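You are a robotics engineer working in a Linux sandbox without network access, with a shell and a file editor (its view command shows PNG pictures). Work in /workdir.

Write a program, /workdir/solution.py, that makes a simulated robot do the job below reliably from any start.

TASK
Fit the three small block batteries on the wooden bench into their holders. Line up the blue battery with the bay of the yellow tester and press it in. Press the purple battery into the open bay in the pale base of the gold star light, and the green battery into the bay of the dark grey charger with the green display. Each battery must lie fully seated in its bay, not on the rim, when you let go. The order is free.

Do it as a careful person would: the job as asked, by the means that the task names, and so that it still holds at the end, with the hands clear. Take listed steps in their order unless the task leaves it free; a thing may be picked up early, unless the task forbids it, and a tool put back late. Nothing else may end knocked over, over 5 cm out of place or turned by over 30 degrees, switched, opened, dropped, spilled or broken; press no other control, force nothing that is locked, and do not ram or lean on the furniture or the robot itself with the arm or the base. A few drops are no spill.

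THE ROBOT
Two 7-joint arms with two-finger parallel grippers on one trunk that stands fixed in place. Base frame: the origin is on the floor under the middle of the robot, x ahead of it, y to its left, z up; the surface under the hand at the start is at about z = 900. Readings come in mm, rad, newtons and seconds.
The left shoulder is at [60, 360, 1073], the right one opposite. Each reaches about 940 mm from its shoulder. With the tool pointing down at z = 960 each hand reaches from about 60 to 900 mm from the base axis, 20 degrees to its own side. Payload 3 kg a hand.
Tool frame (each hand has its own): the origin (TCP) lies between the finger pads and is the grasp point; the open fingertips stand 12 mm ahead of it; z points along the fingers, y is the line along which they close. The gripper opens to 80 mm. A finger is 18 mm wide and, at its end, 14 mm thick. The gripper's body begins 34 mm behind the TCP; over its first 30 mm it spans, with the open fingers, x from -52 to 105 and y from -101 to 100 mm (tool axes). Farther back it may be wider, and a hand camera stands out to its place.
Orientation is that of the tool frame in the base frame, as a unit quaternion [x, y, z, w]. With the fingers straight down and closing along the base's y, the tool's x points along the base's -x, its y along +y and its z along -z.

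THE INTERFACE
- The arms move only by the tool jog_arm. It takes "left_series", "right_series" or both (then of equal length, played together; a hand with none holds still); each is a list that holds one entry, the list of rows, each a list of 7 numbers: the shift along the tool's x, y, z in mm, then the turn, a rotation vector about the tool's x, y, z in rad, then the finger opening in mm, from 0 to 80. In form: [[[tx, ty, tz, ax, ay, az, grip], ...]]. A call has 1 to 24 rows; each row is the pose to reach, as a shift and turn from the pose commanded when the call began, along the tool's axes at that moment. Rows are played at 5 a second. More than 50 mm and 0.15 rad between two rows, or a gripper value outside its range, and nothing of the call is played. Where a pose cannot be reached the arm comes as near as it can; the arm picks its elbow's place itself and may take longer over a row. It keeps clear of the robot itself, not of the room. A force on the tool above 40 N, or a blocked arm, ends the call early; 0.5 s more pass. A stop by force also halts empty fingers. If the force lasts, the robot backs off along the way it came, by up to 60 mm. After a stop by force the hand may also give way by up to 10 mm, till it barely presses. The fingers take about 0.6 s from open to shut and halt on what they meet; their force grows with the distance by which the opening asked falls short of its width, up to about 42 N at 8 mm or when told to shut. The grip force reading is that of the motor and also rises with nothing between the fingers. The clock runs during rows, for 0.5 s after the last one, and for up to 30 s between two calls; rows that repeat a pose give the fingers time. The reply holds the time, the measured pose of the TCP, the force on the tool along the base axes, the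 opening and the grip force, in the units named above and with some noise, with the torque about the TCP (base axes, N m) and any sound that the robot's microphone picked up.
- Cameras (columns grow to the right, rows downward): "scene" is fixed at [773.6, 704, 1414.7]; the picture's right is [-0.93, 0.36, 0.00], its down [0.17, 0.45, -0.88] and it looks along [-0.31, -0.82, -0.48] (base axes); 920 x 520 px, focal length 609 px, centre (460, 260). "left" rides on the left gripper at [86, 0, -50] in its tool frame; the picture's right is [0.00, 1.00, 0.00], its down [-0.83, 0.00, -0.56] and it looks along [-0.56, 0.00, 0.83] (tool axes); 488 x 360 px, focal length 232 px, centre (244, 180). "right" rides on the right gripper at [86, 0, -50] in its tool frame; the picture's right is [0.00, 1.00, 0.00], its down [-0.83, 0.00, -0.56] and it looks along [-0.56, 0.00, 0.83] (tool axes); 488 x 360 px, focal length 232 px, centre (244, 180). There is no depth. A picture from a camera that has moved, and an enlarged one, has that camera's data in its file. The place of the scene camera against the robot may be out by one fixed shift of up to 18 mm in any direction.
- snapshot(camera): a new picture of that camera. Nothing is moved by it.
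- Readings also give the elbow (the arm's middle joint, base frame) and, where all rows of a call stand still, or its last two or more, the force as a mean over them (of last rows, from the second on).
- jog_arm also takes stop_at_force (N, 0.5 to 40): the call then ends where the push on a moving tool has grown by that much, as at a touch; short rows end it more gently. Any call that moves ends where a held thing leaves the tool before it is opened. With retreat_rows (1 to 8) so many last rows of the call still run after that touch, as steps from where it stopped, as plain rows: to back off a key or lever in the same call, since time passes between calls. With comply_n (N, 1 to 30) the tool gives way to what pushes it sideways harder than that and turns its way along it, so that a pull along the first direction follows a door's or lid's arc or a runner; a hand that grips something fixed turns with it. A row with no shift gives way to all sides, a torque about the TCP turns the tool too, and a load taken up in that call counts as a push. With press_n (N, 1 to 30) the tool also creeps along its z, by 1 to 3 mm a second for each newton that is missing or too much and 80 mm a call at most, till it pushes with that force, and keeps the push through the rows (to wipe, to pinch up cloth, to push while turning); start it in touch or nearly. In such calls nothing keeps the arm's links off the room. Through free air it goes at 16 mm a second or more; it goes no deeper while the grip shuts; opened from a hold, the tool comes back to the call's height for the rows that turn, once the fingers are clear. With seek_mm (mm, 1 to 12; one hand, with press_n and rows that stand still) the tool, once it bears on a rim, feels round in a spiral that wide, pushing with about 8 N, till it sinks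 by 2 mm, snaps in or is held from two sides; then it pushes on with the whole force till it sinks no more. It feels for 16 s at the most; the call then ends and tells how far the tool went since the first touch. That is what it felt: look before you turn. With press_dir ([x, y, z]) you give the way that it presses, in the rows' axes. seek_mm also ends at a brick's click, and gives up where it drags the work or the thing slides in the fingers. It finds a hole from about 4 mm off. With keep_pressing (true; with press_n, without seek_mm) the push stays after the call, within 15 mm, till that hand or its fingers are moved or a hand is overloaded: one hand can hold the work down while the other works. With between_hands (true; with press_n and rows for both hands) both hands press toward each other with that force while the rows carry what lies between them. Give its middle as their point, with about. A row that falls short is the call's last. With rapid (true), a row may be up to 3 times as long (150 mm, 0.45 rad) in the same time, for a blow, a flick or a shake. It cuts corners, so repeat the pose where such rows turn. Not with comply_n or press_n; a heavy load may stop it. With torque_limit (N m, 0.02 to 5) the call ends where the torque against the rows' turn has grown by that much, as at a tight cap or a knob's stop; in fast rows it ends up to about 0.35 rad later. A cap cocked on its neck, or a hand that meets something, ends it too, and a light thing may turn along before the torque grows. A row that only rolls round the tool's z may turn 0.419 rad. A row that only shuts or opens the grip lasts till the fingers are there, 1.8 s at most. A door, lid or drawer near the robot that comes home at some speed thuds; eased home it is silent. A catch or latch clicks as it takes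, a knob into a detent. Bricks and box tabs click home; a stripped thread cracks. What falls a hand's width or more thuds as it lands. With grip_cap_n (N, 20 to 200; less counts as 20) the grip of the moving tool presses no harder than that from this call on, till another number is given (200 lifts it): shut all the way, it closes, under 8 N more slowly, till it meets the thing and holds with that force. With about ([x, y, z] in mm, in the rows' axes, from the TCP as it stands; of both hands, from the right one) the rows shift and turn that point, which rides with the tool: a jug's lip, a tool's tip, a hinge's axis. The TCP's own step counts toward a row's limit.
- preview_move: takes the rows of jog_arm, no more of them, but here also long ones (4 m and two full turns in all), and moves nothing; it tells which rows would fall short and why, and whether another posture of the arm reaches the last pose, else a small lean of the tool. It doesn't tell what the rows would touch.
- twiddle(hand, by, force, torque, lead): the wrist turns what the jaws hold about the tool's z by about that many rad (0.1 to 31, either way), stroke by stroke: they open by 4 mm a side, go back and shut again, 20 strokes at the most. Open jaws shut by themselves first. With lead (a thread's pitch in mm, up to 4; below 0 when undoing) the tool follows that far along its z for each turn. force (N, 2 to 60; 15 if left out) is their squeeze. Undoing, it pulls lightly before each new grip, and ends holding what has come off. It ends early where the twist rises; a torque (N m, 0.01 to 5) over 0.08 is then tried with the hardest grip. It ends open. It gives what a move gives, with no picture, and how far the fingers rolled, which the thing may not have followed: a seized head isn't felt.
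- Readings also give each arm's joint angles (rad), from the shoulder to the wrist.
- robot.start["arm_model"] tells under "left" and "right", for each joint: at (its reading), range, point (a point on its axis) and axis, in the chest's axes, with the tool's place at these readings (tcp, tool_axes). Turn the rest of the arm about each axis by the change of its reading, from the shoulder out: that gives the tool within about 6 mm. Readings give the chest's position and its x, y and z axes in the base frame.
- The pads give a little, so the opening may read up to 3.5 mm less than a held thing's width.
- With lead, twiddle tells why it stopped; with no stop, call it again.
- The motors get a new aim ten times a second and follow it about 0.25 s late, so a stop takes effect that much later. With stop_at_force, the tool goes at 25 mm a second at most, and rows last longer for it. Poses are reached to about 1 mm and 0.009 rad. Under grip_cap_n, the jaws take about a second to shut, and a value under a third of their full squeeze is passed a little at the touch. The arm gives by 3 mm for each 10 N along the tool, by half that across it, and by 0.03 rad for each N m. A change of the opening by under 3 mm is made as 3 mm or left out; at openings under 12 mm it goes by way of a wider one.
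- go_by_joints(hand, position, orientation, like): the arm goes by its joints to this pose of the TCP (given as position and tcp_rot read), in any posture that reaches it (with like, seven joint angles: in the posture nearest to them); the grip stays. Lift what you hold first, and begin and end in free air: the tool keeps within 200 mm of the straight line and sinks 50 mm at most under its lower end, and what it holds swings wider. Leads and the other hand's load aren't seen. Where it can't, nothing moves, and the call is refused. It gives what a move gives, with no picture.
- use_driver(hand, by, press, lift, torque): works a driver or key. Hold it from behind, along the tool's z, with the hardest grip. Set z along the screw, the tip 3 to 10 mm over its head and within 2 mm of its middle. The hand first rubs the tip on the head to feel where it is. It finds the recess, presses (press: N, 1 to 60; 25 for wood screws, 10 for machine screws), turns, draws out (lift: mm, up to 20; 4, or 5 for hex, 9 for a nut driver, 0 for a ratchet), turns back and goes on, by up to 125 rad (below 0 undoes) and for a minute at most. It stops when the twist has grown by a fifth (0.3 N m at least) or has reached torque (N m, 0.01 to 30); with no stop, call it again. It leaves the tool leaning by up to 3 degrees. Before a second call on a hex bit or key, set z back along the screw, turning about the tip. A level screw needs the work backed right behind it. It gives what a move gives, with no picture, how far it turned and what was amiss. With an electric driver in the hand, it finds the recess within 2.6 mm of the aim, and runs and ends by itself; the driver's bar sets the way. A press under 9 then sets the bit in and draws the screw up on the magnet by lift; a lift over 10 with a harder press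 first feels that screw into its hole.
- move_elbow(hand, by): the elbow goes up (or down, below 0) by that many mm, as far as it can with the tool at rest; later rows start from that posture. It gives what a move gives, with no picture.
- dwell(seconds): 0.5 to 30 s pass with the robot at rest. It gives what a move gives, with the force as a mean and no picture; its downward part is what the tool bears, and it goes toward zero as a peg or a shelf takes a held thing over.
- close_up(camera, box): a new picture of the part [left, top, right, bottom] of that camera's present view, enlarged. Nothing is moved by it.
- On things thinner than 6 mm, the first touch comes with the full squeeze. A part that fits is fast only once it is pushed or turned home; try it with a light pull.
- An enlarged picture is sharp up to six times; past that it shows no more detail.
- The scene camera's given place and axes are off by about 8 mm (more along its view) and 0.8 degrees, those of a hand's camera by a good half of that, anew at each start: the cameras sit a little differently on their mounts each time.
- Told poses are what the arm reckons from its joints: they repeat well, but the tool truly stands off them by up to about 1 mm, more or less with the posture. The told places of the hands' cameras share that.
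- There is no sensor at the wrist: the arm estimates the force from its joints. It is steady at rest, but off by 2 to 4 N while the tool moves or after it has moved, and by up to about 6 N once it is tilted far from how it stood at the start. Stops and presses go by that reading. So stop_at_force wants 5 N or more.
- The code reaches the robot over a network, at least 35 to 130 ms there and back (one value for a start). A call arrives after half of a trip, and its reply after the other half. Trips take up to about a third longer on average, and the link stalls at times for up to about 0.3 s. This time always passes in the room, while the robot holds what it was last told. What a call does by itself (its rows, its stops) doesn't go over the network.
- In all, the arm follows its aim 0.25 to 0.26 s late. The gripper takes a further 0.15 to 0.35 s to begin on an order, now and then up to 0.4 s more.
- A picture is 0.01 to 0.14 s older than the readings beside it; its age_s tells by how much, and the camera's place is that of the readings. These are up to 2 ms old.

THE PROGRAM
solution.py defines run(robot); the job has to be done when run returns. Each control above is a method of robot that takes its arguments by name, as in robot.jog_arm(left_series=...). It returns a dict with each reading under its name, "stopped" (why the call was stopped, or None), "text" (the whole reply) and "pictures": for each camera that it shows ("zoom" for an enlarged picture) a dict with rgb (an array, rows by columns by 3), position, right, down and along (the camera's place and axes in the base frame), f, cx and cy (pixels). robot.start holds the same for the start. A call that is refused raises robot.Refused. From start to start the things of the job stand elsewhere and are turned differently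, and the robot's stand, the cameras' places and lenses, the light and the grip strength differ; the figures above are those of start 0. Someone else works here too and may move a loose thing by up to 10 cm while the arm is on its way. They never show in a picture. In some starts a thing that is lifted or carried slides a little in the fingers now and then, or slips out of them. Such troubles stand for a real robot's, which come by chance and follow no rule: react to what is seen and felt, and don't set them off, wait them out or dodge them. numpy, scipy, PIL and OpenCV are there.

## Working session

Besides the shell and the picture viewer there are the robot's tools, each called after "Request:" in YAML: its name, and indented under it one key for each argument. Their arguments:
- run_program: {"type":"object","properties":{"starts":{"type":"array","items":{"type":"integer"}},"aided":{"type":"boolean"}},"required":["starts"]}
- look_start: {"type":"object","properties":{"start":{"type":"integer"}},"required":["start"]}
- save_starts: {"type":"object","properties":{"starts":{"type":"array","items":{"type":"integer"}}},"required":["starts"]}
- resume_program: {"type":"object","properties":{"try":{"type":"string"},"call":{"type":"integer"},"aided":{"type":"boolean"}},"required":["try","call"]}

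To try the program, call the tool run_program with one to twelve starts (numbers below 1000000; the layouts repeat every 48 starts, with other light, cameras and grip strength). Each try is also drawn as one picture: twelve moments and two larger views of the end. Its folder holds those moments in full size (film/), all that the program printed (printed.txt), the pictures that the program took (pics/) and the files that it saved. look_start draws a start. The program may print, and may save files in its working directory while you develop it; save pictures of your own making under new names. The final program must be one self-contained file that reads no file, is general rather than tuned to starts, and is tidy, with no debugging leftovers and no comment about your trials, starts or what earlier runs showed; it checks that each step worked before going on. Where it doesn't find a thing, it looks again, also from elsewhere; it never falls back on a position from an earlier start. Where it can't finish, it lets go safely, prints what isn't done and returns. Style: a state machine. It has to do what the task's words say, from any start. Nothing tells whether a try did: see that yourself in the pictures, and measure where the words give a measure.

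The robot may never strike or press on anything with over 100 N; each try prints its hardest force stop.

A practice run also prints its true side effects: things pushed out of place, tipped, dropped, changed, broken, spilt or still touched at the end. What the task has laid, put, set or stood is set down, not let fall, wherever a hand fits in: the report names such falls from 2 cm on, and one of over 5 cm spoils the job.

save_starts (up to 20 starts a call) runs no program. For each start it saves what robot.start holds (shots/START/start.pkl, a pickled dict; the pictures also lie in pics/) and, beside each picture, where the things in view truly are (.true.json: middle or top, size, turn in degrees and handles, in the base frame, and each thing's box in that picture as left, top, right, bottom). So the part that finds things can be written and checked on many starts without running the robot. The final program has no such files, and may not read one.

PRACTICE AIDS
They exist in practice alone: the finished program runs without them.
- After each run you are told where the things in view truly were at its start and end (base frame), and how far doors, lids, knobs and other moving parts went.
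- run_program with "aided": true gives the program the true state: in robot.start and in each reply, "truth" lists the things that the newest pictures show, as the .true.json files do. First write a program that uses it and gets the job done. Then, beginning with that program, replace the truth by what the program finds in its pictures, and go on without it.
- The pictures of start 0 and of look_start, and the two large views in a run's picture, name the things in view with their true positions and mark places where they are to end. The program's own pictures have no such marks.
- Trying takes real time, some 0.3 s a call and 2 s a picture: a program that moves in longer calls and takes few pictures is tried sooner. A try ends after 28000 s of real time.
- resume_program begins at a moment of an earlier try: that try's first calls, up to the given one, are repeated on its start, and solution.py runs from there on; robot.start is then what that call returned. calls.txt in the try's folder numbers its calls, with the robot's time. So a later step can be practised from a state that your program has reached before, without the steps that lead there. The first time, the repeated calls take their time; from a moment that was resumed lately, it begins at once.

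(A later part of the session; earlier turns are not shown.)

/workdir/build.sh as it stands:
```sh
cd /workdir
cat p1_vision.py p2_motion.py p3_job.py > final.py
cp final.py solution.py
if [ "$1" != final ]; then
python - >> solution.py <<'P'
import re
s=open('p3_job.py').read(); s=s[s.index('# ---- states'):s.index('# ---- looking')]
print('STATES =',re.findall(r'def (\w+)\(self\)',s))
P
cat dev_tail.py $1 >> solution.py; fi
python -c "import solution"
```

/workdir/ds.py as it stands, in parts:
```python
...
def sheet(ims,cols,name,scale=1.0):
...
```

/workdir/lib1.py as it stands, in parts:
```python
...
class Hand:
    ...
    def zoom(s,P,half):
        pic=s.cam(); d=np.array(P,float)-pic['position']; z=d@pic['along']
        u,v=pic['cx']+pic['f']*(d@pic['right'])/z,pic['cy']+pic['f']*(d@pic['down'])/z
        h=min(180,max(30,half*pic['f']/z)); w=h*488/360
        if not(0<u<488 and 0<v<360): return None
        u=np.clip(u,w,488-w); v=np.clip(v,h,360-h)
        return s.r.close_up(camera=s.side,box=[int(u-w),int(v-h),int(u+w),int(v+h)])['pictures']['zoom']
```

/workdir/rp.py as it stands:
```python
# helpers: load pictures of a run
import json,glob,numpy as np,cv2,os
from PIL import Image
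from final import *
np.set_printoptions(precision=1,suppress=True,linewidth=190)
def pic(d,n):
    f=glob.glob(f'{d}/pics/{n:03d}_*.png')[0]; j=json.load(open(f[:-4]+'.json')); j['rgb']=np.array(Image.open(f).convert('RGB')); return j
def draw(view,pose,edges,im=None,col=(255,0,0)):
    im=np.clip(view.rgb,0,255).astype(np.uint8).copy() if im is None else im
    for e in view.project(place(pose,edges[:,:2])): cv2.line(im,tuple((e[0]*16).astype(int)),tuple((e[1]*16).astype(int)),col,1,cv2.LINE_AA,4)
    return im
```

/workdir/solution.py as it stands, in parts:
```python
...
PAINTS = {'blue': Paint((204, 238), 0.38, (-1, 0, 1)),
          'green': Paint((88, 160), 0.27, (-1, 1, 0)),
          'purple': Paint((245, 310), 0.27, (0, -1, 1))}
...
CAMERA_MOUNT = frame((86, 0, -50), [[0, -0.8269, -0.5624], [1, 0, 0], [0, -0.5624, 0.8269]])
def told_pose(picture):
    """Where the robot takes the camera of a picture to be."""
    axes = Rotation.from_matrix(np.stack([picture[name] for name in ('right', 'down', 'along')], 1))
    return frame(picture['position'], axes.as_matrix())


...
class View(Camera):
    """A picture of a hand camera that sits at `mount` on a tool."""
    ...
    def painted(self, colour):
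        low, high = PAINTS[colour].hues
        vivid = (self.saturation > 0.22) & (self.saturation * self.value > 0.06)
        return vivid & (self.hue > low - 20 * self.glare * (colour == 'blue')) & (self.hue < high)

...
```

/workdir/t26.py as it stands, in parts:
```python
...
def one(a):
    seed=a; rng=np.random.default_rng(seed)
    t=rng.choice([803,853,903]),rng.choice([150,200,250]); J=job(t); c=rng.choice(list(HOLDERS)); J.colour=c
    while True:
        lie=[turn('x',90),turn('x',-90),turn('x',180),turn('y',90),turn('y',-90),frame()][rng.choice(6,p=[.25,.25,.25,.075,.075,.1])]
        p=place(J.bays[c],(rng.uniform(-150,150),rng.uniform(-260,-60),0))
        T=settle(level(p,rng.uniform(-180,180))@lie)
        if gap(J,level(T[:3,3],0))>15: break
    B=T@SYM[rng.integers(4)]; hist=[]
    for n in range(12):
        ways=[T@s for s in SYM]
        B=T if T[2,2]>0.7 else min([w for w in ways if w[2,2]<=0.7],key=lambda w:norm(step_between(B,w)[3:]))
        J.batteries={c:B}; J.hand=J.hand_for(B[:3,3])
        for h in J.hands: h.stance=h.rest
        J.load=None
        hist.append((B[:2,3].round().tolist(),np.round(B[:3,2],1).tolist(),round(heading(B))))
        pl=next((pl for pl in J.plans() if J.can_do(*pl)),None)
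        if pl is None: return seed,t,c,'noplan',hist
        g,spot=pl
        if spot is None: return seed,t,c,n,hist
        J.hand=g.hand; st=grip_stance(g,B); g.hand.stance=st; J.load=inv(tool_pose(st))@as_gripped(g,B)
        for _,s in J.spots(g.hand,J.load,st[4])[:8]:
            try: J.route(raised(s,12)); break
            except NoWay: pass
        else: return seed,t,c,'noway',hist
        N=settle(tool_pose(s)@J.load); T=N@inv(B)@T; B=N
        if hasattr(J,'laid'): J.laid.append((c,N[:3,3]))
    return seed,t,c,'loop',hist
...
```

```bash
cd /workdir; python sm.py 'runs/034_*' 1100; sed -n '/plan purple/,$p' runs/034_start345/log.txt | grep -E 'lies|grip |STOP|HIND' | cut -c1-150 | head -50
```

```text
034_start302 SURVEY |BLUE LAY FIT |GREEN L P pv A G lay set w FIT |PURPLE LAY FIT |rev fin u0
034_start324 SURVEY |BLUE L P A bat? w L FIT |GREEN FIT |PURPLE L bay? P A G lay set w FIT |rev fin u0
034_start340 SURVEY |BLUE L P A G lay (stop) <('stopped in row 6 (left hand): the held th> REC w LAY L P A G C (stop) <('stopped in row 9 (left hand): the held th> REC w L P A G C line (stop) <('stopped in row 6 (left hand): the held th> REC w L P A G C (stop) <('stopped in row 10 (left hand): the held t> REC w L { LAY }* FIT |GREEN FIT |PURPLE L P A G lay (stop) <('stopped in row 4 (right hand): the held t> REC w L P A G lay (stop) <('stopped in row 19 (right hand): the held > REC w L FIT |rev fin u0
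034_start345 SURVEY |BLUE LAY L P A G C (stop) <('stopped in row 11 (left hand): the held t> REC w L L P A G lay set (stop) w LAY L P A bat? w L FIT |GREEN FIT |PURPLE L P A G lay (stop) <('stopped in row 9 (right hand): the held t> REC w L LAY L P A G C line (stop) <('stopped in row 6 (right hand): the held t> REC w L L P A G lay set (stop) w { LAY }* L P A G lay (stop) <('stopped in row 18 (right hand): the held > REC w L L P A G C line ins bat? chk |rev fin u1
   grip right (1, -1, 0, 3, 7, 0, 0) for_bay False cpu 0.8
   STOP stopped in row 9 (right hand): the held thing left the tool; the commanded pose is now the measured one [664.6, -249.9, 930.6] [0.1, 0.9, 0.5]
   HINDERED Hindered('stopped in row 9 (right hand): the held thing left the tool; the commanded pose is now the measured one')
   lies [ 619.9 -219.8  908.2] yaw 114.0 sl 0.0 [0. 0. 1.] 
   lies [ 619.8 -219.3  908.2] yaw -66.8 sl 0.5 [0. 0. 1.] 
   grip right (1, 1, 0, 3, 7, 0, 0) for_bay False cpu 0.7
   lies [ 722.8 -291.   908. ] yaw -88.9 sl 0.0 [0. 0. 1.] 
   grip right (0, 1, 42, 11.9, 7, 0, 0) for_bay True cpu 0.0
   STOP stopped in row 6 (right hand): the held thing left the tool; the commanded pose is now the measured one [807.9, -292.3, 964.7] [-1.0, 1.2, 0.9
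   HINDERED Hindered('stopped in row 6 (right hand): the held thing left the tool; the commanded pose is now the measured one')
   lies [ 775.7 -290.3  912.8] yaw 84.0 sl 90.0 [ 1.  -0.1  0. ] 
   lies [ 775.7 -290.3  913.1] yaw 81.8 sl 90.1 [ 1.  -0.1 -0. ] 
   grip right (0, 1, 0, 3, 7, 0, 0) for_bay False cpu 0.7
   STOP stopped in row 7 (right hand): the force on the tool changed by as much as was asked; the commanded pose now lies on the row's line, as far al
   lies [ 673.2 -297.4  913.2] yaw -89.1 sl 90.0 [-1. -0. -0.] 
   grip right (0, -1, -25, 8.5, 7, 0, 0) for_bay False cpu 3.2
   lies [ 634.4 -297.2  908. ] yaw -88.8 sl 179.6 [-0. -0. -1.] 
   grip right (0, -1, -25, 3, 7, 0, 0) for_bay False cpu 3.4
   lies [ 642.  -347.   912.3] yaw -89.2 sl 89.7 [-1. -0.  0.] 
   grip right (0, -1, -25, 8.5, 7, 0, 0) for_bay False cpu 3.2
   lies [ 634.3 -248.3  908.1] yaw 91.4 sl 0.4 [0. 0. 1.] 
   grip right (1, 1, 0, 3, 7, 0, 0) for_bay False cpu 0.7
   STOP stopped in row 18 (right hand): the held thing left the tool; the commanded pose is now the measured one [709.3, -325.9, 929.8] [0.9, 0.5, -0.
   HINDERED Hindered('stopped in row 18 (right hand): the held thing left the tool; the commanded pose is now the measured one')
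   lies [ 664.6 -277.1  908.2] yaw 90.0 sl 0.0 [0. 0. 1.] 
   lies [ 664.3 -277.   908. ] yaw -88.8 sl 0.4 [0. 0. 1.] 
   grip right (0, 1, 42, 11.9, 7, 0, 0) for_bay True cpu 0.0
```

```bash
cd /workdir && sh build.sh final && cmp final.py solution.py && awk 'length>120' solution.py; diff final_031.py solution.py
time timeout 540 python t26.py 40
```

```text
144c144,146
<         self.hsv = cv2.cvtColor(self.rgb / 255, cv2.COLOR_RGB2HSV)
---
>         self.hue, saturation, self.value = cv2.split(cv2.cvtColor(self.rgb / 255, cv2.COLOR_RGB2HSV))
>         self.glare = np.clip((self.value - 0.92) / 0.05, 0, 1)      # it pales paint and turns blue to cyan
>         self.saturation = saturation * (1 + self.glare)
147d148
<         hue, saturation, value = cv2.split(self.hsv)
149c150,151
<         return (hue > low) & (hue < high) & (saturation > 0.22) & (saturation * value > 0.06)
---
>         vivid = (self.saturation > 0.22) & (self.saturation * self.value > 0.06)
>         return vivid & (self.hue > low - 20 * self.glare * (colour == 'blue')) & (self.hue < high)
337c339
<         if display or not 200 < area < 4000 or np.median(view.hsv[inside, 1]) < PAINTS[colour].saturation:
---
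>         if display or not 200 < area < 4000 or np.median(view.saturation[inside]) < PAINTS[colour].saturation:
389,390c391,394
<     ink = (face > 1.35 * np.percentile(face, 30))[4:-4].mean(0)
<     first, back, ahead, last = (ink[34 + 2 * x0:34 + 2 * x1].mean() for x0, x1 in ((-14, -8), (-6, -2), (2, 6), (8, 14)))
---
>     ground = np.percentile(face, 30)
>     ink = (face > min(1.35 * ground, (ground + 255) / 2))[4:-4].mean(0)
>     stretches = (-14, -8), (-6, -2), (2, 6), (8, 14)
>     first, back, ahead, last = (ink[34 + 2 * x0:34 + 2 * x1].mean() for x0, x1 in stretches)
519a524,528
>     def cramped(self, stances):
>         """Whether a leaning hand is turned inward so near the shoulder that the arm would wind up."""
>         near = norm(stances[..., :2] - self.shoulder[:2], axis=-1) < 610
>         return near & (self.outward * (self.bearing(stances) - stances[..., 3]) > 2)
> 
978a988
>         print(f'The {self.colour} battery slipped out of the fingers; looking for it.')
1140,1141c1150,1152
<                 stances = [grip_stance(grip, pose) for pose in (battery, bay @ frame(SEAT + (0, 0, OVER_BAY)))]
<                 if hand.leeway(stances).min() > 5 and clearance(stances[0], grip_points(grip), self.obstacles()) > 5:
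---
>                 here, there = (grip_stance(grip, pose) for pose in (battery, bay @ frame(SEAT + (0, 0, OVER_BAY))))
>                 in_reach = hand.leeway([here, there]).min() > 5 and not hand.cramped(here)
>                 if in_reach and clearance(here, grip_points(grip), self.obstacles()) > 5:
1169c1180
<         next_gaps = clearance(next_stances, grip_points(bay_grip(hand)), obstacles)
---
>         tight = hand.cramped(next_stances) | (clearance(next_stances, grip_points(bay_grip(hand)), obstacles) < 12)
1172c1183
<         costs += 4 * short + 25 * (next_gaps < 12) - np.minimum(gaps, 15) - np.minimum(leeway, 20) / 4 - around / 2
---
>         costs += 4 * short + 25 * tight - np.minimum(gaps, 15) - np.minimum(leeway, 20) / 4 - around / 2multiprocessing.pool.RemoteTraceback: 
"""
Traceback (most recent call last):
  File "/workdir/t26.py", line 31, in one
    try: J.route(raised(s,12)); break
         ~~~~~~~^^^^^^^^^^^^^^
  File "/workdir/final.py", line 1131, in route
    for way in islice(self.ways(self.hand, self.hand.stance, goal, self.load), 4):
                      ~~~~~~~~~^^^^^^^^^^^^^^^^^^^^^^^^^^^^^^^^^^^^^^^^^^^^^^
  File "/workdir/final.py", line 1126, in ways
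    points, lowest = hand_points(width, width, load), gripped_at[2] + 15
                                                      ~~~~~~~~~~^^^
TypeError: 'NoneType' object is not subscriptable
"""

The above exception was the direct cause of the following exception:

Traceback (most recent call last):
  File "/workdir/t26.py", line 38, in <module>
    R=Pool(2).map(one,range(int(sys.argv[1])),chunksize=2)
TypeError: 'NoneType' object is not subscriptable

real	0m29.101s
user	0m46.814s
sys	0m7.379s
```

```bash
cd /workdir && sed -i 's/g.hand.stance=st; J.load=/g.hand.stance=st; J.origin=st; J.load=/; s/if hasattr(J,.laid.): J.laid.append((c,N\[:3,3\]))/J.used_spots.append(N[:2,3])/' t26.py && time timeout 560 python t26.py 60
```

```text
Counter({2: 26, 3: 19, 1: 9, 4: 4, 0: 2})
real	3m25.137s
user	5m51.529s
sys	0m53.606s
```

Request:
run_program:
  starts: [352,353,354,355,356,371,376,386,389,390,392,395]

```text
start 352: the program ran to its end; ended at 390 s after 205 calls; force stops 0; side effects: none; picture: runs/035_start352/film.png
truly, at the start (base frame, mm): rechargeable battery middle [549.0, 425.0, 908.0], turned 92.0 degrees; battery tester bay top [853.0, 250.0, 930.0], turned -90.0 degrees; rechargeable battery middle [859.0, -96.0, 908.0], turned -26.0 degrees; star light battery bay top [843.0, -245.0, 922.0], turned -90.0 degrees; rechargeable battery middle [553.0, 108.0, 908.0], turned -1.0 degrees; battery charger bay top [830.0, 40.0, 932.0], turned -90.0 degrees; battery tester test key middle [762.0, 250.0, 931.0], slid to -0.0 (shut 0.0, open 2.0); star light battery lid middle [880.0, -245.0, 954.0], turned to 85.0 degrees (shut 0.0, open 85.0); battery tester middle [808.0, 250.0, 921.0], turned -90.0 degrees; bubble mix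 beaker middle [618.0, 650.0, 970.0], turned 180.0 degrees; star marquee light middle [878.0, -280.0, 1075.0], turned -90.0 degrees; star marquee light power switch middle [833.0, -340.0, 923.0], slid to -0.0 (shut 0.0, open 2.0); hire bench second drawer middle [701.0, -93.0, 797.0], slid to 0.0 (shut 0.0, open 320.0); bubble wand wheel middle [873.0, 570.0, 1060.0], turned to 0.0 degrees (shut 0.0, open 360.0); battery charger middle [810.0, 40.0, 922.0], turned -90.0 degrees; bubble machine power switch middle [938.0, 510.0, 1103.0], slid to -0.0 (shut 0.0, open 2.0)
truly, at the end (base frame, mm): rechargeable battery middle [854.0, 248.0, 939.0], turned -90.0 degrees; battery tester bay top [854.0, 248.0, 930.0], turned -91.0 degrees; rechargeable battery middle [844.0, -246.0, 931.0], turned -90.0 degrees; star light battery bay top [843.0, -245.0, 922.0], turned -90.0 degrees; rechargeable battery middle [831.0, 38.0, 941.0], turned -90.0 degrees; battery charger bay top [831.0, 38.0, 932.0], turned -91.0 degrees; bubble mix beaker middle [618.0, 650.0, 970.0], turned 180.0 degrees; battery tester test key middle [763.0, 249.0, 931.0], slid to -0.0 (shut 0.0, open 2.0)
truly, parts that move: battery tester test key slides from 0 (shut) to 2 (open) mm: -0 at the start, -0 to -0 on the way, -0 at the end; star light battery lid turns from 0 (shut) to 85 (open) degrees: 85 at the start, 85 to 85 on the way, 85 at the end; star marquee light power switch slides from 0 (shut) to 2 (open) mm: -0 at the start, -0 to -0 on the way, -0 at the end; hire bench second drawer slides from 0 (shut) to 320 (open) mm: 0 at the start, 0 to 0 on the way, 0 at the end; bubble wand wheel turns from 0 (shut) to 360 (open) degrees: 0 at the start, 0 to 0 on the way, 0 at the end; bubble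 machine power switch slides from 0 (shut) to 2 (open) mm: -0 at the start, -0 to -0 on the way, -0 at the end; hire bench first drawer slides from 0 (shut) to 320 (open) mm: 0 at the start, 0 to 0 on the way, 0 at the end; mirror ball globe turns from 0 (shut) to 360 (open) degrees: -0 at the start, -0 to -0 on the way, -0 at the end

start 353: the program ran to its end; ended at 322 s after 171 calls; force stops 0; side effects: none; picture: runs/035_start353/film.png
truly, at the start (base frame, mm): rechargeable battery middle [581.0, -27.0, 908.0], turned -71.0 degrees; battery tester bay top [853.0, 200.0, 930.0], turned -90.0 degrees; rechargeable battery middle [612.0, -249.0, 908.0], turned 4.0 degrees; star light battery bay top [843.0, -295.0, 922.0], turned -90.0 degrees; rechargeable battery middle [594.0, -123.0, 908.0], turned -178.0 degrees; battery charger bay top [830.0, -10.0, 932.0], turned -90.0 degrees; star marquee light middle [878.0, -330.0, 1075.0], turned -90.0 degrees; star marquee light power switch middle [833.0, -390.0, 923.0], slid to -0.0 (shut 0.0, open 2.0); star light battery lid middle [881.0, -295.0, 954.0], turned to 85.0 degrees (shut 0.0, open 85.0); battery tester test key middle [762.0, 200.0, 931.0], slid to -0.0 (shut 0.0, open 2.0); battery tester middle [808.0, 200.0, 921.0], turned -90.0 degrees
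truly, at the end (base frame, mm): rechargeable battery middle [853.0, 198.0, 939.0], turned -90.0 degrees; battery tester bay top [853.0, 198.0, 930.0], turned -91.0 degrees; rechargeable battery middle [843.0, -296.0, 931.0], turned -90.0 degrees; star light battery bay top [843.0, -295.0, 922.0], turned -90.0 degrees; rechargeable battery middle [829.0, -11.0, 941.0], turned -90.0 degrees; battery charger bay top [830.0, -10.0, 932.0], turned -90.0 degrees; battery tester test key middle [762.0, 200.0, 931.0], slid to -0.0 (shut 0.0, open 2.0)
truly, parts that move: star marquee light power switch slides from 0 (shut) to 2 (open) mm: -0 at the start, -0 to -0 on the way, -0 at the end; star light battery lid turns from 0 (shut) to 85 (open) degrees: 85 at the start, 85 to 85 on the way, 85 at the end; battery tester test key slides from 0 (shut) to 2 (open) mm: -0 at the start, -0 to -0 on the way, -0 at the end; bubble wand wheel turns from 0 (shut) to 360 (open) degrees: 0 at the start, 0 to 0 on the way, 0 at the end; hire bench first drawer slides from 0 (shut) to 320 (open) mm: 0 at the start, 0 to 0 on the way, 0 at the end; hire bench second drawer slides from 0 (shut) to 320 (open) mm: 0 at the start, 0 to 0 on the way, 0 at the end; mirror ball power switch slides from 0 (shut) to 2 (open) mm: -0 at the start, -0 to -0 on the way, -0 at the end; mirror ball globe turns from 0 (shut) to 360 (open) degrees: -0 at the start, -0 to -0 on the way, -0 at the end

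start 354: the program ran to its end; ended at 347 s after 187 calls; force stops 0; side effects: none; picture: runs/035_start354/film.png
truly, at the start (base frame, mm): rechargeable battery middle [731.0, 91.0, 908.0], turned -36.0 degrees; battery tester bay top [853.0, 200.0, 930.0], turned -90.0 degrees; rechargeable battery middle [728.0, -391.0, 908.0], turned -156.0 degrees; star light battery bay top [843.0, -295.0, 922.0], turned -90.0 degrees; rechargeable battery middle [667.0, -61.0, 908.0], turned 48.0 degrees; battery charger bay top [830.0, -10.0, 932.0], turned -90.0 degrees; battery tester test key middle [762.0, 200.0, 931.0], slid to -0.0 (shut 0.0, open 2.0); battery tester middle [808.0, 200.0, 921.0], turned -90.0 degrees; battery charger middle [810.0, -10.0, 922.0], turned -90.0 degrees; star marquee light middle [878.0, -330.0, 1075.0], turned -90.0 degrees; bubble machine power switch middle [938.0, 460.0, 1103.0], slid to -0.0 (shut 0.0, open 2.0); star light battery lid middle [881.0, -295.0, 954.0], turned to 85.0 degrees (shut 0.0, open 85.0); bubble wand wheel middle [873.0, 520.0, 1060.0], turned to 0.0 degrees (shut 0.0, open 360.0); star marquee light power switch middle [833.0, -390.0, 923.0], slid to -0.0 (shut 0.0, open 2.0); hire bench first drawer middle [701.0, 392.0, 797.0], slid to 0.0 (shut 0.0, open 320.0)
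truly, at the end (base frame, mm): rechargeable battery middle [854.0, 198.0, 939.0], turned -90.0 degrees; battery tester bay top [853.0, 199.0, 930.0], turned -91.0 degrees; rechargeable battery middle [844.0, -296.0, 931.0], turned -90.0 degrees; star light battery bay top [843.0, -295.0, 922.0], turned -90.0 degrees; rechargeable battery middle [831.0, -12.0, 941.0], turned -90.0 degrees; battery charger bay top [831.0, -11.0, 932.0], turned -91.0 degrees; bubble mix beaker middle [618.0, 600.0, 970.0], turned 180.0 degrees; battery tester test key middle [762.0, 200.0, 931.0], slid to -0.0 (shut 0.0, open 2.0)
truly, parts that move: battery tester test key slides from 0 (shut) to 2 (open) mm: -0 at the start, -0 to -0 on the way, -0 at the end; bubble machine power switch slides from 0 (shut) to 2 (open) mm: -0 at the start, -0 to -0 on the way, -0 at the end; star light battery lid turns from 0 (shut) to 85 (open) degrees: 85 at the start, 85 to 85 on the way, 85 at the end; bubble wand wheel turns from 0 (shut) to 360 (open) degrees: 0 at the start, 0 to 0 on the way, 0 at the end; star marquee light power switch slides from 0 (shut) to 2 (open) mm: -0 at the start, -0 to -0 on the way, -0 at the end; hire bench first drawer slides from 0 (shut) to 320 (open) mm: 0 at the start, 0 to 0 on the way, 0 at the end; hire bench second drawer slides from 0 (shut) to 320 (open) mm: 0 at the start, 0 to 0 on the way, 0 at the end

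start 355: the program ran to its end; ended at 286 s after 167 calls; force stops 0; side effects: none; picture: runs/035_start355/film.png
truly, at the start (base frame, mm): rechargeable battery middle [682.0, -17.0, 908.0], turned -162.0 degrees; battery tester bay top [853.0, 200.0, 930.0], turned -90.0 degrees; rechargeable battery middle [540.0, -301.0, 908.0], turned 87.0 degrees; star light battery bay top [843.0, -295.0, 922.0], turned -90.0 degrees; rechargeable battery middle [569.0, 111.0, 908.0], turned 174.0 degrees; battery charger bay top [830.0, -10.0, 932.0], turned -90.0 degrees; battery tester test key middle [762.0, 200.0, 931.0], slid to -0.0 (shut 0.0, open 2.0); battery tester middle [808.0, 200.0, 921.0], turned -90.0 degrees; battery charger middle [810.0, -10.0, 922.0], turned -90.0 degrees; star marquee light middle [878.0, -330.0, 1075.0], turned -90.0 degrees; star marquee light power switch middle [833.0, -390.0, 923.0], slid to -0.0 (shut 0.0, open 2.0); star light battery lid middle [881.0, -295.0, 954.0], turned to 85.0 degrees (shut 0.0, open 85.0)
truly, at the end (base frame, mm): rechargeable battery middle [854.0, 198.0, 939.0], turned -90.0 degrees; battery tester bay top [853.0, 199.0, 930.0], turned -91.0 degrees; rechargeable battery middle [843.0, -296.0, 931.0], turned -90.0 degrees; star light battery bay top [843.0, -296.0, 922.0], turned -90.0 degrees; rechargeable battery middle [831.0, -11.0, 941.0], turned -90.0 degrees; battery charger bay top [831.0, -11.0, 932.0], turned -91.0 degrees; battery tester test key middle [762.0, 200.0, 931.0], slid to -0.0 (shut 0.0, open 2.0)
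truly, parts that move: battery tester test key slides from 0 (shut) to 2 (open) mm: -0 at the start, -0 to -0 on the way, -0 at the end; star marquee light power switch slides from 0 (shut) to 2 (open) mm: -0 at the start, -0 to -0 on the way, -0 at the end; star light battery lid turns from 0 (shut) to 85 (open) degrees: 85 at the start, 85 to 85 on the way, 85 at the end; bubble wand wheel turns from 0 (shut) to 360 (open) degrees: 0 at the start, 0 to 0 on the way, 0 at the end; hire bench first drawer slides from 0 (shut) to 320 (open) mm: 0 at the start, 0 to 0 on the way, 0 at the end; hire bench second drawer slides from 0 (shut) to 320 (open) mm: 0 at the start, 0 to 0 on the way, 0 at the end; mirror ball power switch slides from 0 (shut) to 2 (open) mm: -0 at the start, -0 to -0 on the way, -0 at the end; mirror ball globe turns from 0 (shut) to 360 (open) degrees: -0 at the start, -0 to -0 on the way, -0 at the end

start 356: the program ran to its end; ended at 294 s after 170 calls; force stops 0; side effects: none; picture: runs/035_start356/film.png
truly, at the start (base frame, mm): rechargeable battery middle [628.0, 204.0, 908.0], turned -96.0 degrees; battery tester bay top [903.0, 200.0, 930.0], turned -90.0 degrees; rechargeable battery middle [664.0, -119.0, 908.0], turned 15.0 degrees; star light battery bay top [893.0, -295.0, 922.0], turned -90.0 degrees; rechargeable battery middle [698.0, 40.0, 908.0], turned -38.0 degrees; battery charger bay top [880.0, -10.0, 932.0], turned -90.0 degrees; battery tester test key middle [812.0, 200.0, 931.0], slid to -0.0 (shut 0.0, open 2.0); bubble mix beaker middle [668.0, 600.0, 970.0], turned 180.0 degrees; battery tester middle [858.0, 200.0, 921.0], turned -90.0 degrees; hire bench first drawer middle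 [751.0, 392.0, 797.0], slid to 0.0 (shut 0.0, open 320.0); bubble wand wheel middle [923.0, 520.0, 1060.0], turned to 0.0 degrees (shut 0.0, open 360.0); bubble feed cup middle [893.0, 520.0, 951.0], turned 180.0 degrees; bubble machine power switch middle [988.0, 460.0, 1103.0], slid to -0.0 (shut 0.0, open 2.0)
truly, at the end (base frame, mm): rechargeable battery middle [903.0, 197.0, 939.0], turned -90.0 degrees; battery tester bay top [903.0, 197.0, 930.0], turned -91.0 degrees; rechargeable battery middle [894.0, -296.0, 931.0], turned -89.0 degrees; star light battery bay top [893.0, -296.0, 922.0], turned -90.0 degrees; rechargeable battery middle [880.0, -12.0, 941.0], turned -90.0 degrees; battery charger bay top [881.0, -11.0, 932.0], turned -91.0 degrees; bubble mix beaker middle [668.0, 600.0, 970.0], turned 180.0 degrees
truly, parts that move: battery tester test key slides from 0 (shut) to 2 (open) mm: -0 at the start, -0 to -0 on the way, -0 at the end; hire bench first drawer slides from 0 (shut) to 320 (open) mm: 0 at the start, 0 to 0 on the way, 0 at the end; bubble wand wheel turns from 0 (shut) to 360 (open) degrees: 0 at the start, 0 to 0 on the way, 0 at the end; bubble machine power switch slides from 0 (shut) to 2 (open) mm: -0 at the start, -0 to -0 on the way, -0 at the end; star light battery lid turns from 0 (shut) to 85 (open) degrees: 85 at the start, 85 to 85 on the way, 85 at the end; star marquee light power switch slides from 0 (shut) to 2 (open) mm: -0 at the start, -0 to -0 on the way, -0 at the end; hire bench second drawer slides from 0 (shut) to 320 (open) mm: 0 at the start, 0 to 0 on the way, 0 at the end; mirror ball globe turns from 0 (shut) to 360 (open) degrees: -0 at the start, -0 to -0 on the way, -0 at the end

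start 371: the program ran to its end; ended at 321 s after 176 calls; force stops 0; side effects: none; picture: runs/035_start371/film.png
truly, at the start (base frame, mm): rechargeable battery middle [565.0, 81.0, 908.0], turned 17.0 degrees; battery tester bay top [803.0, 150.0, 930.0], turned -90.0 degrees; rechargeable battery middle [605.0, -371.0, 908.0], turned 26.0 degrees; star light battery bay top [793.0, -345.0, 922.0], turned -90.0 degrees; rechargeable battery middle [524.0, 8.0, 908.0], turned -113.0 degrees; battery charger bay top [780.0, -60.0, 932.0], turned -90.0 degrees; battery tester test key middle [712.0, 150.0, 931.0], slid to -0.0 (shut 0.0, open 2.0); battery tester middle [758.0, 150.0, 921.0], turned -90.0 degrees; battery charger middle [760.0, -60.0, 922.0], turned -90.0 degrees; star marquee light middle [828.0, -380.0, 1075.0], turned -90.0 degrees; star light battery lid middle [830.0, -345.0, 954.0], turned to 85.0 degrees (shut 0.0, open 85.0); star marquee light power switch middle [783.0, -440.0, 923.0], slid to -0.0 (shut 0.0, open 2.0); bubble machine power switch middle [888.0, 410.0, 1103.0], slid to -0.0 (shut 0.0, open 2.0); bubble wand wheel middle [823.0, 470.0, 1060.0], turned to 0.0 degrees (shut 0.0, open 360.0); hire bench first drawer middle [651.0, 342.0, 797.0], slid to 0.0 (shut 0.0, open 320.0); bubble feed cup middle [793.0, 470.0, 951.0], turned 180.0 degrees
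truly, at the end (base frame, mm): rechargeable battery middle [804.0, 148.0, 939.0], turned -90.0 degrees; battery tester bay top [803.0, 149.0, 930.0], turned -90.0 degrees; rechargeable battery middle [793.0, -346.0, 931.0], turned -90.0 degrees; star light battery bay top [793.0, -346.0, 922.0], turned -90.0 degrees; rechargeable battery middle [780.0, -62.0, 941.0], turned -90.0 degrees; battery charger bay top [780.0, -61.0, 932.0], turned -91.0 degrees; bubble mix beaker middle [568.0, 550.0, 970.0], turned 180.0 degrees; bubble wand wheel middle [823.0, 470.0, 1060.0], turned to 0.0 degrees (shut 0.0, open 360.0); star marquee light power switch middle [783.0, -441.0, 923.0], slid to -0.0 (shut 0.0, open 2.0); bubble feed cup middle [793.0, 470.0, 951.0], turned 180.0 degrees; battery tester test key middle [712.0, 150.0, 931.0], slid to -0.0 (shut 0.0, open 2.0); star marquee light middle [828.0, -381.0, 1075.0], turned -90.0 degrees; hire bench first drawer middle [651.0, 342.0, 797.0], slid to 0.0 (shut 0.0, open 320.0); star light battery lid middle [830.0, -346.0, 954.0], turned to 85.0 degrees (shut 0.0, open 85.0); bubble machine power switch middle [888.0, 410.0, 1103.0], slid to -0.0 (shut 0.0, open 2.0)
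truly, parts that move: battery tester test key slides from 0 (shut) to 2 (open) mm: -0 at the start, -0 to -0 on the way, -0 at the end; star light battery lid turns from 0 (shut) to 85 (open) degrees: 85 at the start, 85 to 85 on the way, 85 at the end; star marquee light power switch slides from 0 (shut) to 2 (open) mm: -0 at the start, -0 to -0 on the way, -0 at the end; bubble machine power switch slides from 0 (shut) to 2 (open) mm: -0 at the start, -0 to -0 on the way, -0 at the end; bubble wand wheel turns from 0 (shut) to 360 (open) degrees: 0 at the start, 0 to 0 on the way, 0 at the end; hire bench first drawer slides from 0 (shut) to 320 (open) mm: 0 at the start, 0 to 0 on the way, 0 at the end; hire bench second drawer slides from 0 (shut) to 320 (open) mm: 0 at the start, 0 to 0 on the way, 0 at the end

start 376: the program ran to its end; ended at 327 s after 160 calls; force stops 0; side effects: none; picture: runs/035_start376/film.png
truly, at the start (base frame, mm): rechargeable battery middle [643.0, 60.0, 908.0], turned 36.0 degrees; battery tester bay top [903.0, 150.0, 930.0], turned -90.0 degrees; rechargeable battery middle [625.0, -114.0, 908.0], turned -78.0 degrees; star light battery bay top [893.0, -345.0, 922.0], turned -90.0 degrees; rechargeable battery middle [691.0, 130.0, 908.0], turned 99.0 degrees; battery charger bay top [880.0, -60.0, 932.0], turned -90.0 degrees; battery tester test key middle [812.0, 150.0, 931.0], slid to -0.0 (shut 0.0, open 2.0); bubble wand wheel middle [923.0, 470.0, 1060.0], turned to 0.0 degrees (shut 0.0, open 360.0); battery tester middle [858.0, 150.0, 921.0], turned -90.0 degrees; bubble machine power switch middle [988.0, 410.0, 1103.0], slid to -0.0 (shut 0.0, open 2.0); bubble mix beaker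 middle [668.0, 550.0, 970.0], turned 180.0 degrees; bubble feed cup middle [893.0, 470.0, 951.0], turned -180.0 degrees
truly, at the end (base frame, mm): rechargeable battery middle [904.0, 148.0, 939.0], turned -90.0 degrees; battery tester bay top [903.0, 149.0, 930.0], turned -91.0 degrees; rechargeable battery middle [893.0, -346.0, 931.0], turned -90.0 degrees; star light battery bay top [893.0, -346.0, 922.0], turned -90.0 degrees; rechargeable battery middle [880.0, -61.0, 941.0], turned -90.0 degrees; battery charger bay top [880.0, -60.0, 932.0], turned -90.0 degrees; bubble mix beaker middle [668.0, 550.0, 970.0], turned 180.0 degrees
truly, parts that move: battery tester test key slides from 0 (shut) to 2 (open) mm: -0 at the start, -0 to -0 on the way, -0 at the end; bubble wand wheel turns from 0 (shut) to 360 (open) degrees: 0 at the start, 0 to 0 on the way, 0 at the end; bubble machine power switch slides from 0 (shut) to 2 (open) mm: -0 at the start, -0 to -0 on the way, -0 at the end; hire bench first drawer slides from 0 (shut) to 320 (open) mm: 0 at the start, 0 to 0 on the way, 0 at the end; star light battery lid turns from 0 (shut) to 85 (open) degrees: 85 at the start, 85 to 85 on the way, 85 at the end; star marquee light power switch slides from 0 (shut) to 2 (open) mm: -0 at the start, -0 to -0 on the way, -0 at the end; hire bench second drawer slides from 0 (shut) to 320 (open) mm: 0 at the start, 0 to 0 on the way, 0 at the end

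start 386: the program ran to its end; ended at 364 s after 185 calls; force stops 0; side effects: none; picture: runs/035_start386/film.png
truly, at the start (base frame, mm): rechargeable battery middle [587.0, 89.0, 908.0], turned 57.0 degrees; battery tester bay top [853.0, 150.0, 930.0], turned -90.0 degrees; rechargeable battery middle [578.0, -441.0, 908.0], turned 134.0 degrees; star light battery bay top [843.0, -345.0, 922.0], turned -90.0 degrees; rechargeable battery middle [592.0, -34.0, 908.0], turned -66.0 degrees; battery charger bay top [830.0, -60.0, 932.0], turned -90.0 degrees; battery tester test key middle [762.0, 150.0, 931.0], slid to -0.0 (shut 0.0, open 2.0); battery tester middle [808.0, 150.0, 921.0], turned -90.0 degrees; bubble wand wheel middle [873.0, 470.0, 1060.0], turned to 0.0 degrees (shut 0.0, open 360.0); battery charger middle [810.0, -60.0, 922.0], turned -90.0 degrees; star marquee light power switch middle [833.0, -440.0, 923.0], slid to -0.0 (shut 0.0, open 2.0); bubble mix beaker middle [618.0, 550.0, 970.0], turned 180.0 degrees; hire bench first drawer middle [701.0, 342.0, 797.0], slid to 0.0 (shut 0.0, open 320.0); star marquee light middle [878.0, -380.0, 1075.0], turned -90.0 degrees; bubble feed cup middle [843.0, 470.0, 951.0], turned -180.0 degrees
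truly, at the end (base frame, mm): rechargeable battery middle [853.0, 148.0, 939.0], turned -90.0 degrees; battery tester bay top [853.0, 148.0, 930.0], turned -91.0 degrees; rechargeable battery middle [843.0, -346.0, 931.0], turned -90.0 degrees; star light battery bay top [843.0, -345.0, 922.0], turned -90.0 degrees; rechargeable battery middle [831.0, -61.0, 941.0], turned -90.0 degrees; battery charger bay top [830.0, -61.0, 932.0], turned -91.0 degrees
truly, parts that move: battery tester test key slides from 0 (shut) to 2 (open) mm: -0 at the start, -0 to -0 on the way, -0 at the end; bubble wand wheel turns from 0 (shut) to 360 (open) degrees: 0 at the start, 0 to 0 on the way, 0 at the end; star marquee light power switch slides from 0 (shut) to 2 (open) mm: -0 at the start, -0 to -0 on the way, -0 at the end; hire bench first drawer slides from 0 (shut) to 320 (open) mm: 0 at the start, 0 to 0 on the way, 0 at the end; star light battery lid turns from 0 (shut) to 85 (open) degrees: 85 at the start, 85 to 85 on the way, 85 at the end; hire bench second drawer slides from 0 (shut) to 320 (open) mm: 0 at the start, 0 to 0 on the way, 0 at the end; mirror ball globe turns from 0 (shut) to 360 (open) degrees: -0 at the start, -0 to -0 on the way, -0 at the end

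start 389: the program ran to its end; ended at 355 s after 178 calls; force stops 0; side effects: none; picture: runs/035_start389/film.png
truly, at the start (base frame, mm): rechargeable battery middle [649.0, 292.0, 908.0], turned 28.0 degrees; battery tester bay top [853.0, 150.0, 930.0], turned -90.0 degrees; rechargeable battery middle [533.0, -251.0, 908.0], turned 108.0 degrees; star light battery bay top [843.0, -345.0, 922.0], turned -90.0 degrees; rechargeable battery middle [676.0, 9.0, 908.0], turned -172.0 degrees; battery charger bay top [830.0, -60.0, 932.0], turned -90.0 degrees; battery tester test key middle [762.0, 150.0, 931.0], slid to -0.0 (shut 0.0, open 2.0); battery tester middle [808.0, 150.0, 921.0], turned -90.0 degrees; bubble wand wheel middle [873.0, 470.0, 1060.0], turned to 0.0 degrees (shut 0.0, open 360.0); bubble mix beaker middle [618.0, 550.0, 970.0], turned 180.0 degrees; bubble feed cup middle [843.0, 470.0, 951.0], turned 180.0 degrees
truly, at the end (base frame, mm): rechargeable battery middle [855.0, 148.0, 939.0], turned -90.0 degrees; battery tester bay top [854.0, 148.0, 930.0], turned -91.0 degrees; rechargeable battery middle [844.0, -346.0, 931.0], turned -90.0 degrees; star light battery bay top [843.0, -346.0, 922.0], turned -90.0 degrees; rechargeable battery middle [831.0, -61.0, 941.0], turned -90.0 degrees; battery charger bay top [830.0, -61.0, 932.0], turned -90.0 degrees
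truly, parts that move: battery tester test key slides from 0 (shut) to 2 (open) mm: -0 at the start, -0 to -0 on the way, -0 at the end; bubble wand wheel turns from 0 (shut) to 360 (open) degrees: 0 at the start, 0 to 0 on the way, 0 at the end; hire bench first drawer slides from 0 (shut) to 320 (open) mm: 0 at the start, 0 to 0 on the way, 0 at the end; star light battery lid turns from 0 (shut) to 85 (open) degrees: 85 at the start, 85 to 85 on the way, 85 at the end; star marquee light power switch slides from 0 (shut) to 2 (open) mm: -0 at the start, -0 to -0 on the way, -0 at the end; hire bench second drawer slides from 0 (shut) to 320 (open) mm: 0 at the start, 0 to 0 on the way, 0 at the end; mirror ball power switch slides from 0 (shut) to 2 (open) mm: -0 at the start, -0 to -0 on the way, -0 at the end; mirror ball globe turns from 0 (shut) to 360 (open) degrees: -0 at the start, -0 to -0 on the way, -0 at the end

start 390: the program ran to its end; ended at 353 s after 187 calls; force stops 0; side effects: none; picture: runs/035_start390/film.png
truly, at the start (base frame, mm): rechargeable battery middle [609.0, 209.0, 908.0], turned -14.0 degrees; battery tester bay top [853.0, 150.0, 930.0], turned -90.0 degrees; rechargeable battery middle [677.0, -326.0, 908.0], turned -158.0 degrees; star light battery bay top [843.0, -345.0, 922.0], turned -90.0 degrees; rechargeable battery middle [663.0, -114.0, 908.0], turned 92.0 degrees; battery charger bay top [830.0, -60.0, 932.0], turned -90.0 degrees; battery tester test key middle [762.0, 150.0, 931.0], slid to -0.0 (shut 0.0, open 2.0); battery tester middle [808.0, 150.0, 921.0], turned -90.0 degrees; bubble mix beaker middle [618.0, 550.0, 970.0], turned 180.0 degrees; bubble wand wheel middle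 [873.0, 470.0, 1060.0], turned to 0.0 degrees (shut 0.0, open 360.0); bubble machine power switch middle [938.0, 410.0, 1103.0], slid to -0.0 (shut 0.0, open 2.0); star marquee light middle [878.0, -380.0, 1075.0], turned -90.0 degrees; star light battery lid middle [881.0, -345.0, 954.0], turned to 85.0 degrees (shut 0.0, open 85.0); star marquee light power switch middle [833.0, -440.0, 923.0], slid to -0.0 (shut 0.0, open 2.0); hire bench second drawer middle [701.0, -193.0, 797.0], slid to 0.0 (shut 0.0, open 320.0); hire bench first drawer middle [701.0, 342.0, 797.0], slid to 0.0 (shut 0.0, open 320.0)
truly, at the end (base frame, mm): rechargeable battery middle [854.0, 148.0, 939.0], turned -90.0 degrees; battery tester bay top [853.0, 148.0, 930.0], turned -91.0 degrees; rechargeable battery middle [843.0, -345.0, 931.0], turned -90.0 degrees; star light battery bay top [843.0, -345.0, 922.0], turned -90.0 degrees; rechargeable battery middle [830.0, -61.0, 941.0], turned -90.0 degrees; battery charger bay top [830.0, -60.0, 932.0], turned -90.0 degrees; bubble mix beaker middle [618.0, 550.0, 970.0], turned 180.0 degrees
truly, parts that move: battery tester test key slides from 0 (shut) to 2 (open) mm: -0 at the start, -0 to -0 on the way, -0 at the end; bubble wand wheel turns from 0 (shut) to 360 (open) degrees: 0 at the start, 0 to 0 on the way, 0 at the end; bubble machine power switch slides from 0 (shut) to 2 (open) mm: -0 at the start, -0 to -0 on the way, -0 at the end; star light battery lid turns from 0 (shut) to 85 (open) degrees: 85 at the start, 85 to 85 on the way, 85 at the end; star marquee light power switch slides from 0 (shut) to 2 (open) mm: -0 at the start, -0 to -0 on the way, -0 at the end; hire bench second drawer slides from 0 (shut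) to 320 (open) mm: 0 at the start, 0 to 0 on the way, 0 at the end; hire bench first drawer slides from 0 (shut) to 320 (open) mm: 0 at the start, 0 to 0 on the way, 0 at the end; mirror ball globe turns from 0 (shut) to 360 (open) degrees: -0 at the start, -0 to -0 on the way, -0 at the end

start 392: the program ran to its end; ended at 340 s after 176 calls; force stops 0; side effects: none; picture: runs/035_start392/film.png
truly, at the start (base frame, mm): rechargeable battery middle [544.0, 397.0, 908.0], turned 2.0 degrees; battery tester bay top [853.0, 250.0, 930.0], turned -90.0 degrees; rechargeable battery middle [571.0, -239.0, 908.0], turned 127.0 degrees; star light battery bay top [843.0, -245.0, 922.0], turned -90.0 degrees; rechargeable battery middle [822.0, 138.0, 908.0], turned -20.0 degrees; battery charger bay top [830.0, 40.0, 932.0], turned -90.0 degrees; battery tester test key middle [762.0, 250.0, 931.0], slid to -0.0 (shut 0.0, open 2.0); star marquee light middle [878.0, -280.0, 1075.0], turned -90.0 degrees; star light battery lid middle [880.0, -245.0, 954.0], turned to 85.0 degrees (shut 0.0, open 85.0); battery tester middle [808.0, 250.0, 921.0], turned -90.0 degrees; star marquee light power switch middle [833.0, -340.0, 923.0], slid to -0.0 (shut 0.0, open 2.0); battery charger middle [810.0, 40.0, 922.0], turned -90.0 degrees
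truly, at the end (base frame, mm): rechargeable battery middle [854.0, 248.0, 939.0], turned -90.0 degrees; battery tester bay top [853.0, 249.0, 930.0], turned -91.0 degrees; rechargeable battery middle [843.0, -246.0, 931.0], turned -90.0 degrees; star light battery bay top [843.0, -246.0, 922.0], turned -90.0 degrees; rechargeable battery middle [830.0, 38.0, 941.0], turned -89.0 degrees; battery charger bay top [831.0, 38.0, 932.0], turned -91.0 degrees; battery tester test key middle [762.0, 249.0, 931.0], slid to -0.0 (shut 0.0, open 2.0)
truly, parts that move: battery tester test key slides from 0 (shut) to 2 (open) mm: -0 at the start, -0 to -0 on the way, -0 at the end; star light battery lid turns from 0 (shut) to 85 (open) degrees: 85 at the start, 85 to 85 on the way, 85 at the end; star marquee light power switch slides from 0 (shut) to 2 (open) mm: -0 at the start, -0 to -0 on the way, -0 at the end; bubble machine power switch slides from 0 (shut) to 2 (open) mm: -0 at the start, -0 to -0 on the way, -0 at the end; hire bench first drawer slides from 0 (shut) to 320 (open) mm: 0 at the start, 0 to 0 on the way, 0 at the end; bubble wand wheel turns from 0 (shut) to 360 (open) degrees: 0 at the start, 0 to 0 on the way, 0 at the end; hire bench second drawer slides from 0 (shut) to 320 (open) mm: 0 at the start, 0 to 0 on the way, 0 at the end; mirror ball globe turns from 0 (shut) to 360 (open) degrees: -0 at the start, -0 to -0 on the way, -0 at the end
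The blue battery slipped out of the fingers; looking for it.

start 395: the program ran to its end; ended at 327 s after 179 calls; force stops 0; side effects: none; picture: runs/035_start395/film.png
truly, at the start (base frame, mm): rechargeable battery middle [809.0, 289.0, 908.0], turned -165.0 degrees; battery tester bay top [853.0, 200.0, 930.0], turned -90.0 degrees; rechargeable battery middle [682.0, 32.0, 908.0], turned 168.0 degrees; star light battery bay top [843.0, -295.0, 922.0], turned -90.0 degrees; rechargeable battery middle [635.0, -157.0, 908.0], turned -169.0 degrees; battery charger bay top [830.0, -10.0, 932.0], turned -90.0 degrees; battery tester test key middle [762.0, 200.0, 931.0], slid to -0.0 (shut 0.0, open 2.0); battery tester middle [808.0, 200.0, 921.0], turned -90.0 degrees; star marquee light middle [878.0, -330.0, 1075.0], turned -90.0 degrees; star light battery lid middle [880.0, -295.0, 954.0], turned to 85.0 degrees (shut 0.0, open 85.0); battery charger middle [810.0, -10.0, 922.0], turned -90.0 degrees; star marquee light power switch middle [833.0, -390.0, 923.0], slid to -0.0 (shut 0.0, open 2.0); hire bench first drawer middle [701.0, 392.0, 797.0], slid to 0.0 (shut 0.0, open 320.0); hire bench second drawer middle [701.0, -143.0, 797.0], slid to 0.0 (shut 0.0, open 320.0); bubble mix beaker middle [618.0, 600.0, 970.0], turned 180.0 degrees
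truly, at the end (base frame, mm): rechargeable battery middle [854.0, 197.0, 939.0], turned -90.0 degrees; battery tester bay top [854.0, 197.0, 930.0], turned -91.0 degrees; rechargeable battery middle [844.0, -296.0, 931.0], turned -90.0 degrees; star light battery bay top [843.0, -296.0, 922.0], turned -90.0 degrees; rechargeable battery middle [831.0, -12.0, 941.0], turned -90.0 degrees; battery charger bay top [831.0, -12.0, 932.0], turned -91.0 degrees; bubble mix beaker middle [618.0, 600.0, 970.0], turned 180.0 degrees; battery tester test key middle [763.0, 199.0, 931.0], slid to -0.0 (shut 0.0, open 2.0)
truly, parts that move: battery tester test key slides from 0 (shut) to 2 (open) mm: -0 at the start, -0 to -0 on the way, -0 at the end; star light battery lid turns from 0 (shut) to 85 (open) degrees: 85 at the start, 85 to 85 on the way, 85 at the end; star marquee light power switch slides from 0 (shut) to 2 (open) mm: -0 at the start, -0 to -0 on the way, -0 at the end; hire bench first drawer slides from 0 (shut) to 320 (open) mm: 0 at the start, 0 to 0 on the way, 0 at the end; hire bench second drawer slides from 0 (shut) to 320 (open) mm: 0 at the start, 0 to 0 on the way, 0 at the end; bubble machine power switch slides from 0 (shut) to 2 (open) mm: -0 at the start, -0 to -0 on the way, -0 at the end; bubble wand wheel turns from 0 (shut) to 360 (open) degrees: 0 at the start, 0 to 0 on the way, 0 at the end; mirror ball globe turns from 0 (shut) to 360 (open) degrees: -0 at the start, -0 to -0 on the way, -0 at the end
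```

```bash
cd /workdir; cmp solution.py runs/035_start395/solution.py && echo same; cat runs/035_*/printed.txt; python - <<'E'
from rp import *; from ds import sheet
ims=[]
for d in sorted(glob.glob('runs/035_*')):
    best={}
    for f in sorted(glob.glob(d+'/pics/*zoom.json')):
        n=int(os.path.basename(f).split('_')[0]); p=pic(d,n); v=View(p,told_pose(p)@inv(CAMERA_MOUNT),CAMERA_MOUNT)
        c=max(PAINTS,key=lambda c:v.painted(c).sum())
        if v.painted(c).sum()>8000: best[c]=p['rgb']
    for c in PAINTS:
        im=cv2.resize(best[c],(150,110),interpolation=cv2.INTER_AREA); cv2.putText(im,d[-3:],(2,12),0,.4,(255,255,255),1); ims.append(im)
sheet(ims,9,'a.png')
E
```

```text
same
The blue battery slipped out of the fingers; looking for it.
```

View /workdir/v/a.png

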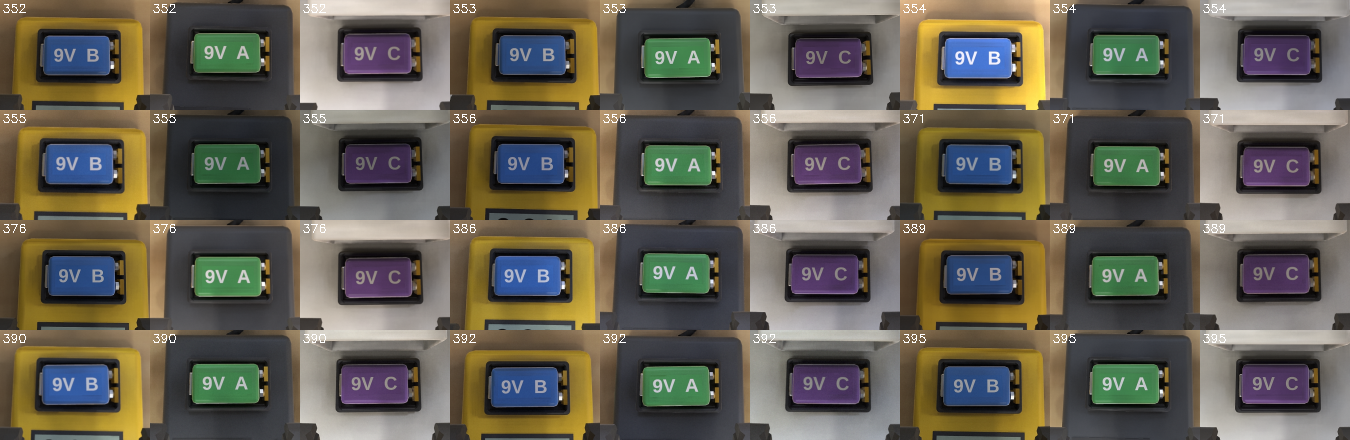

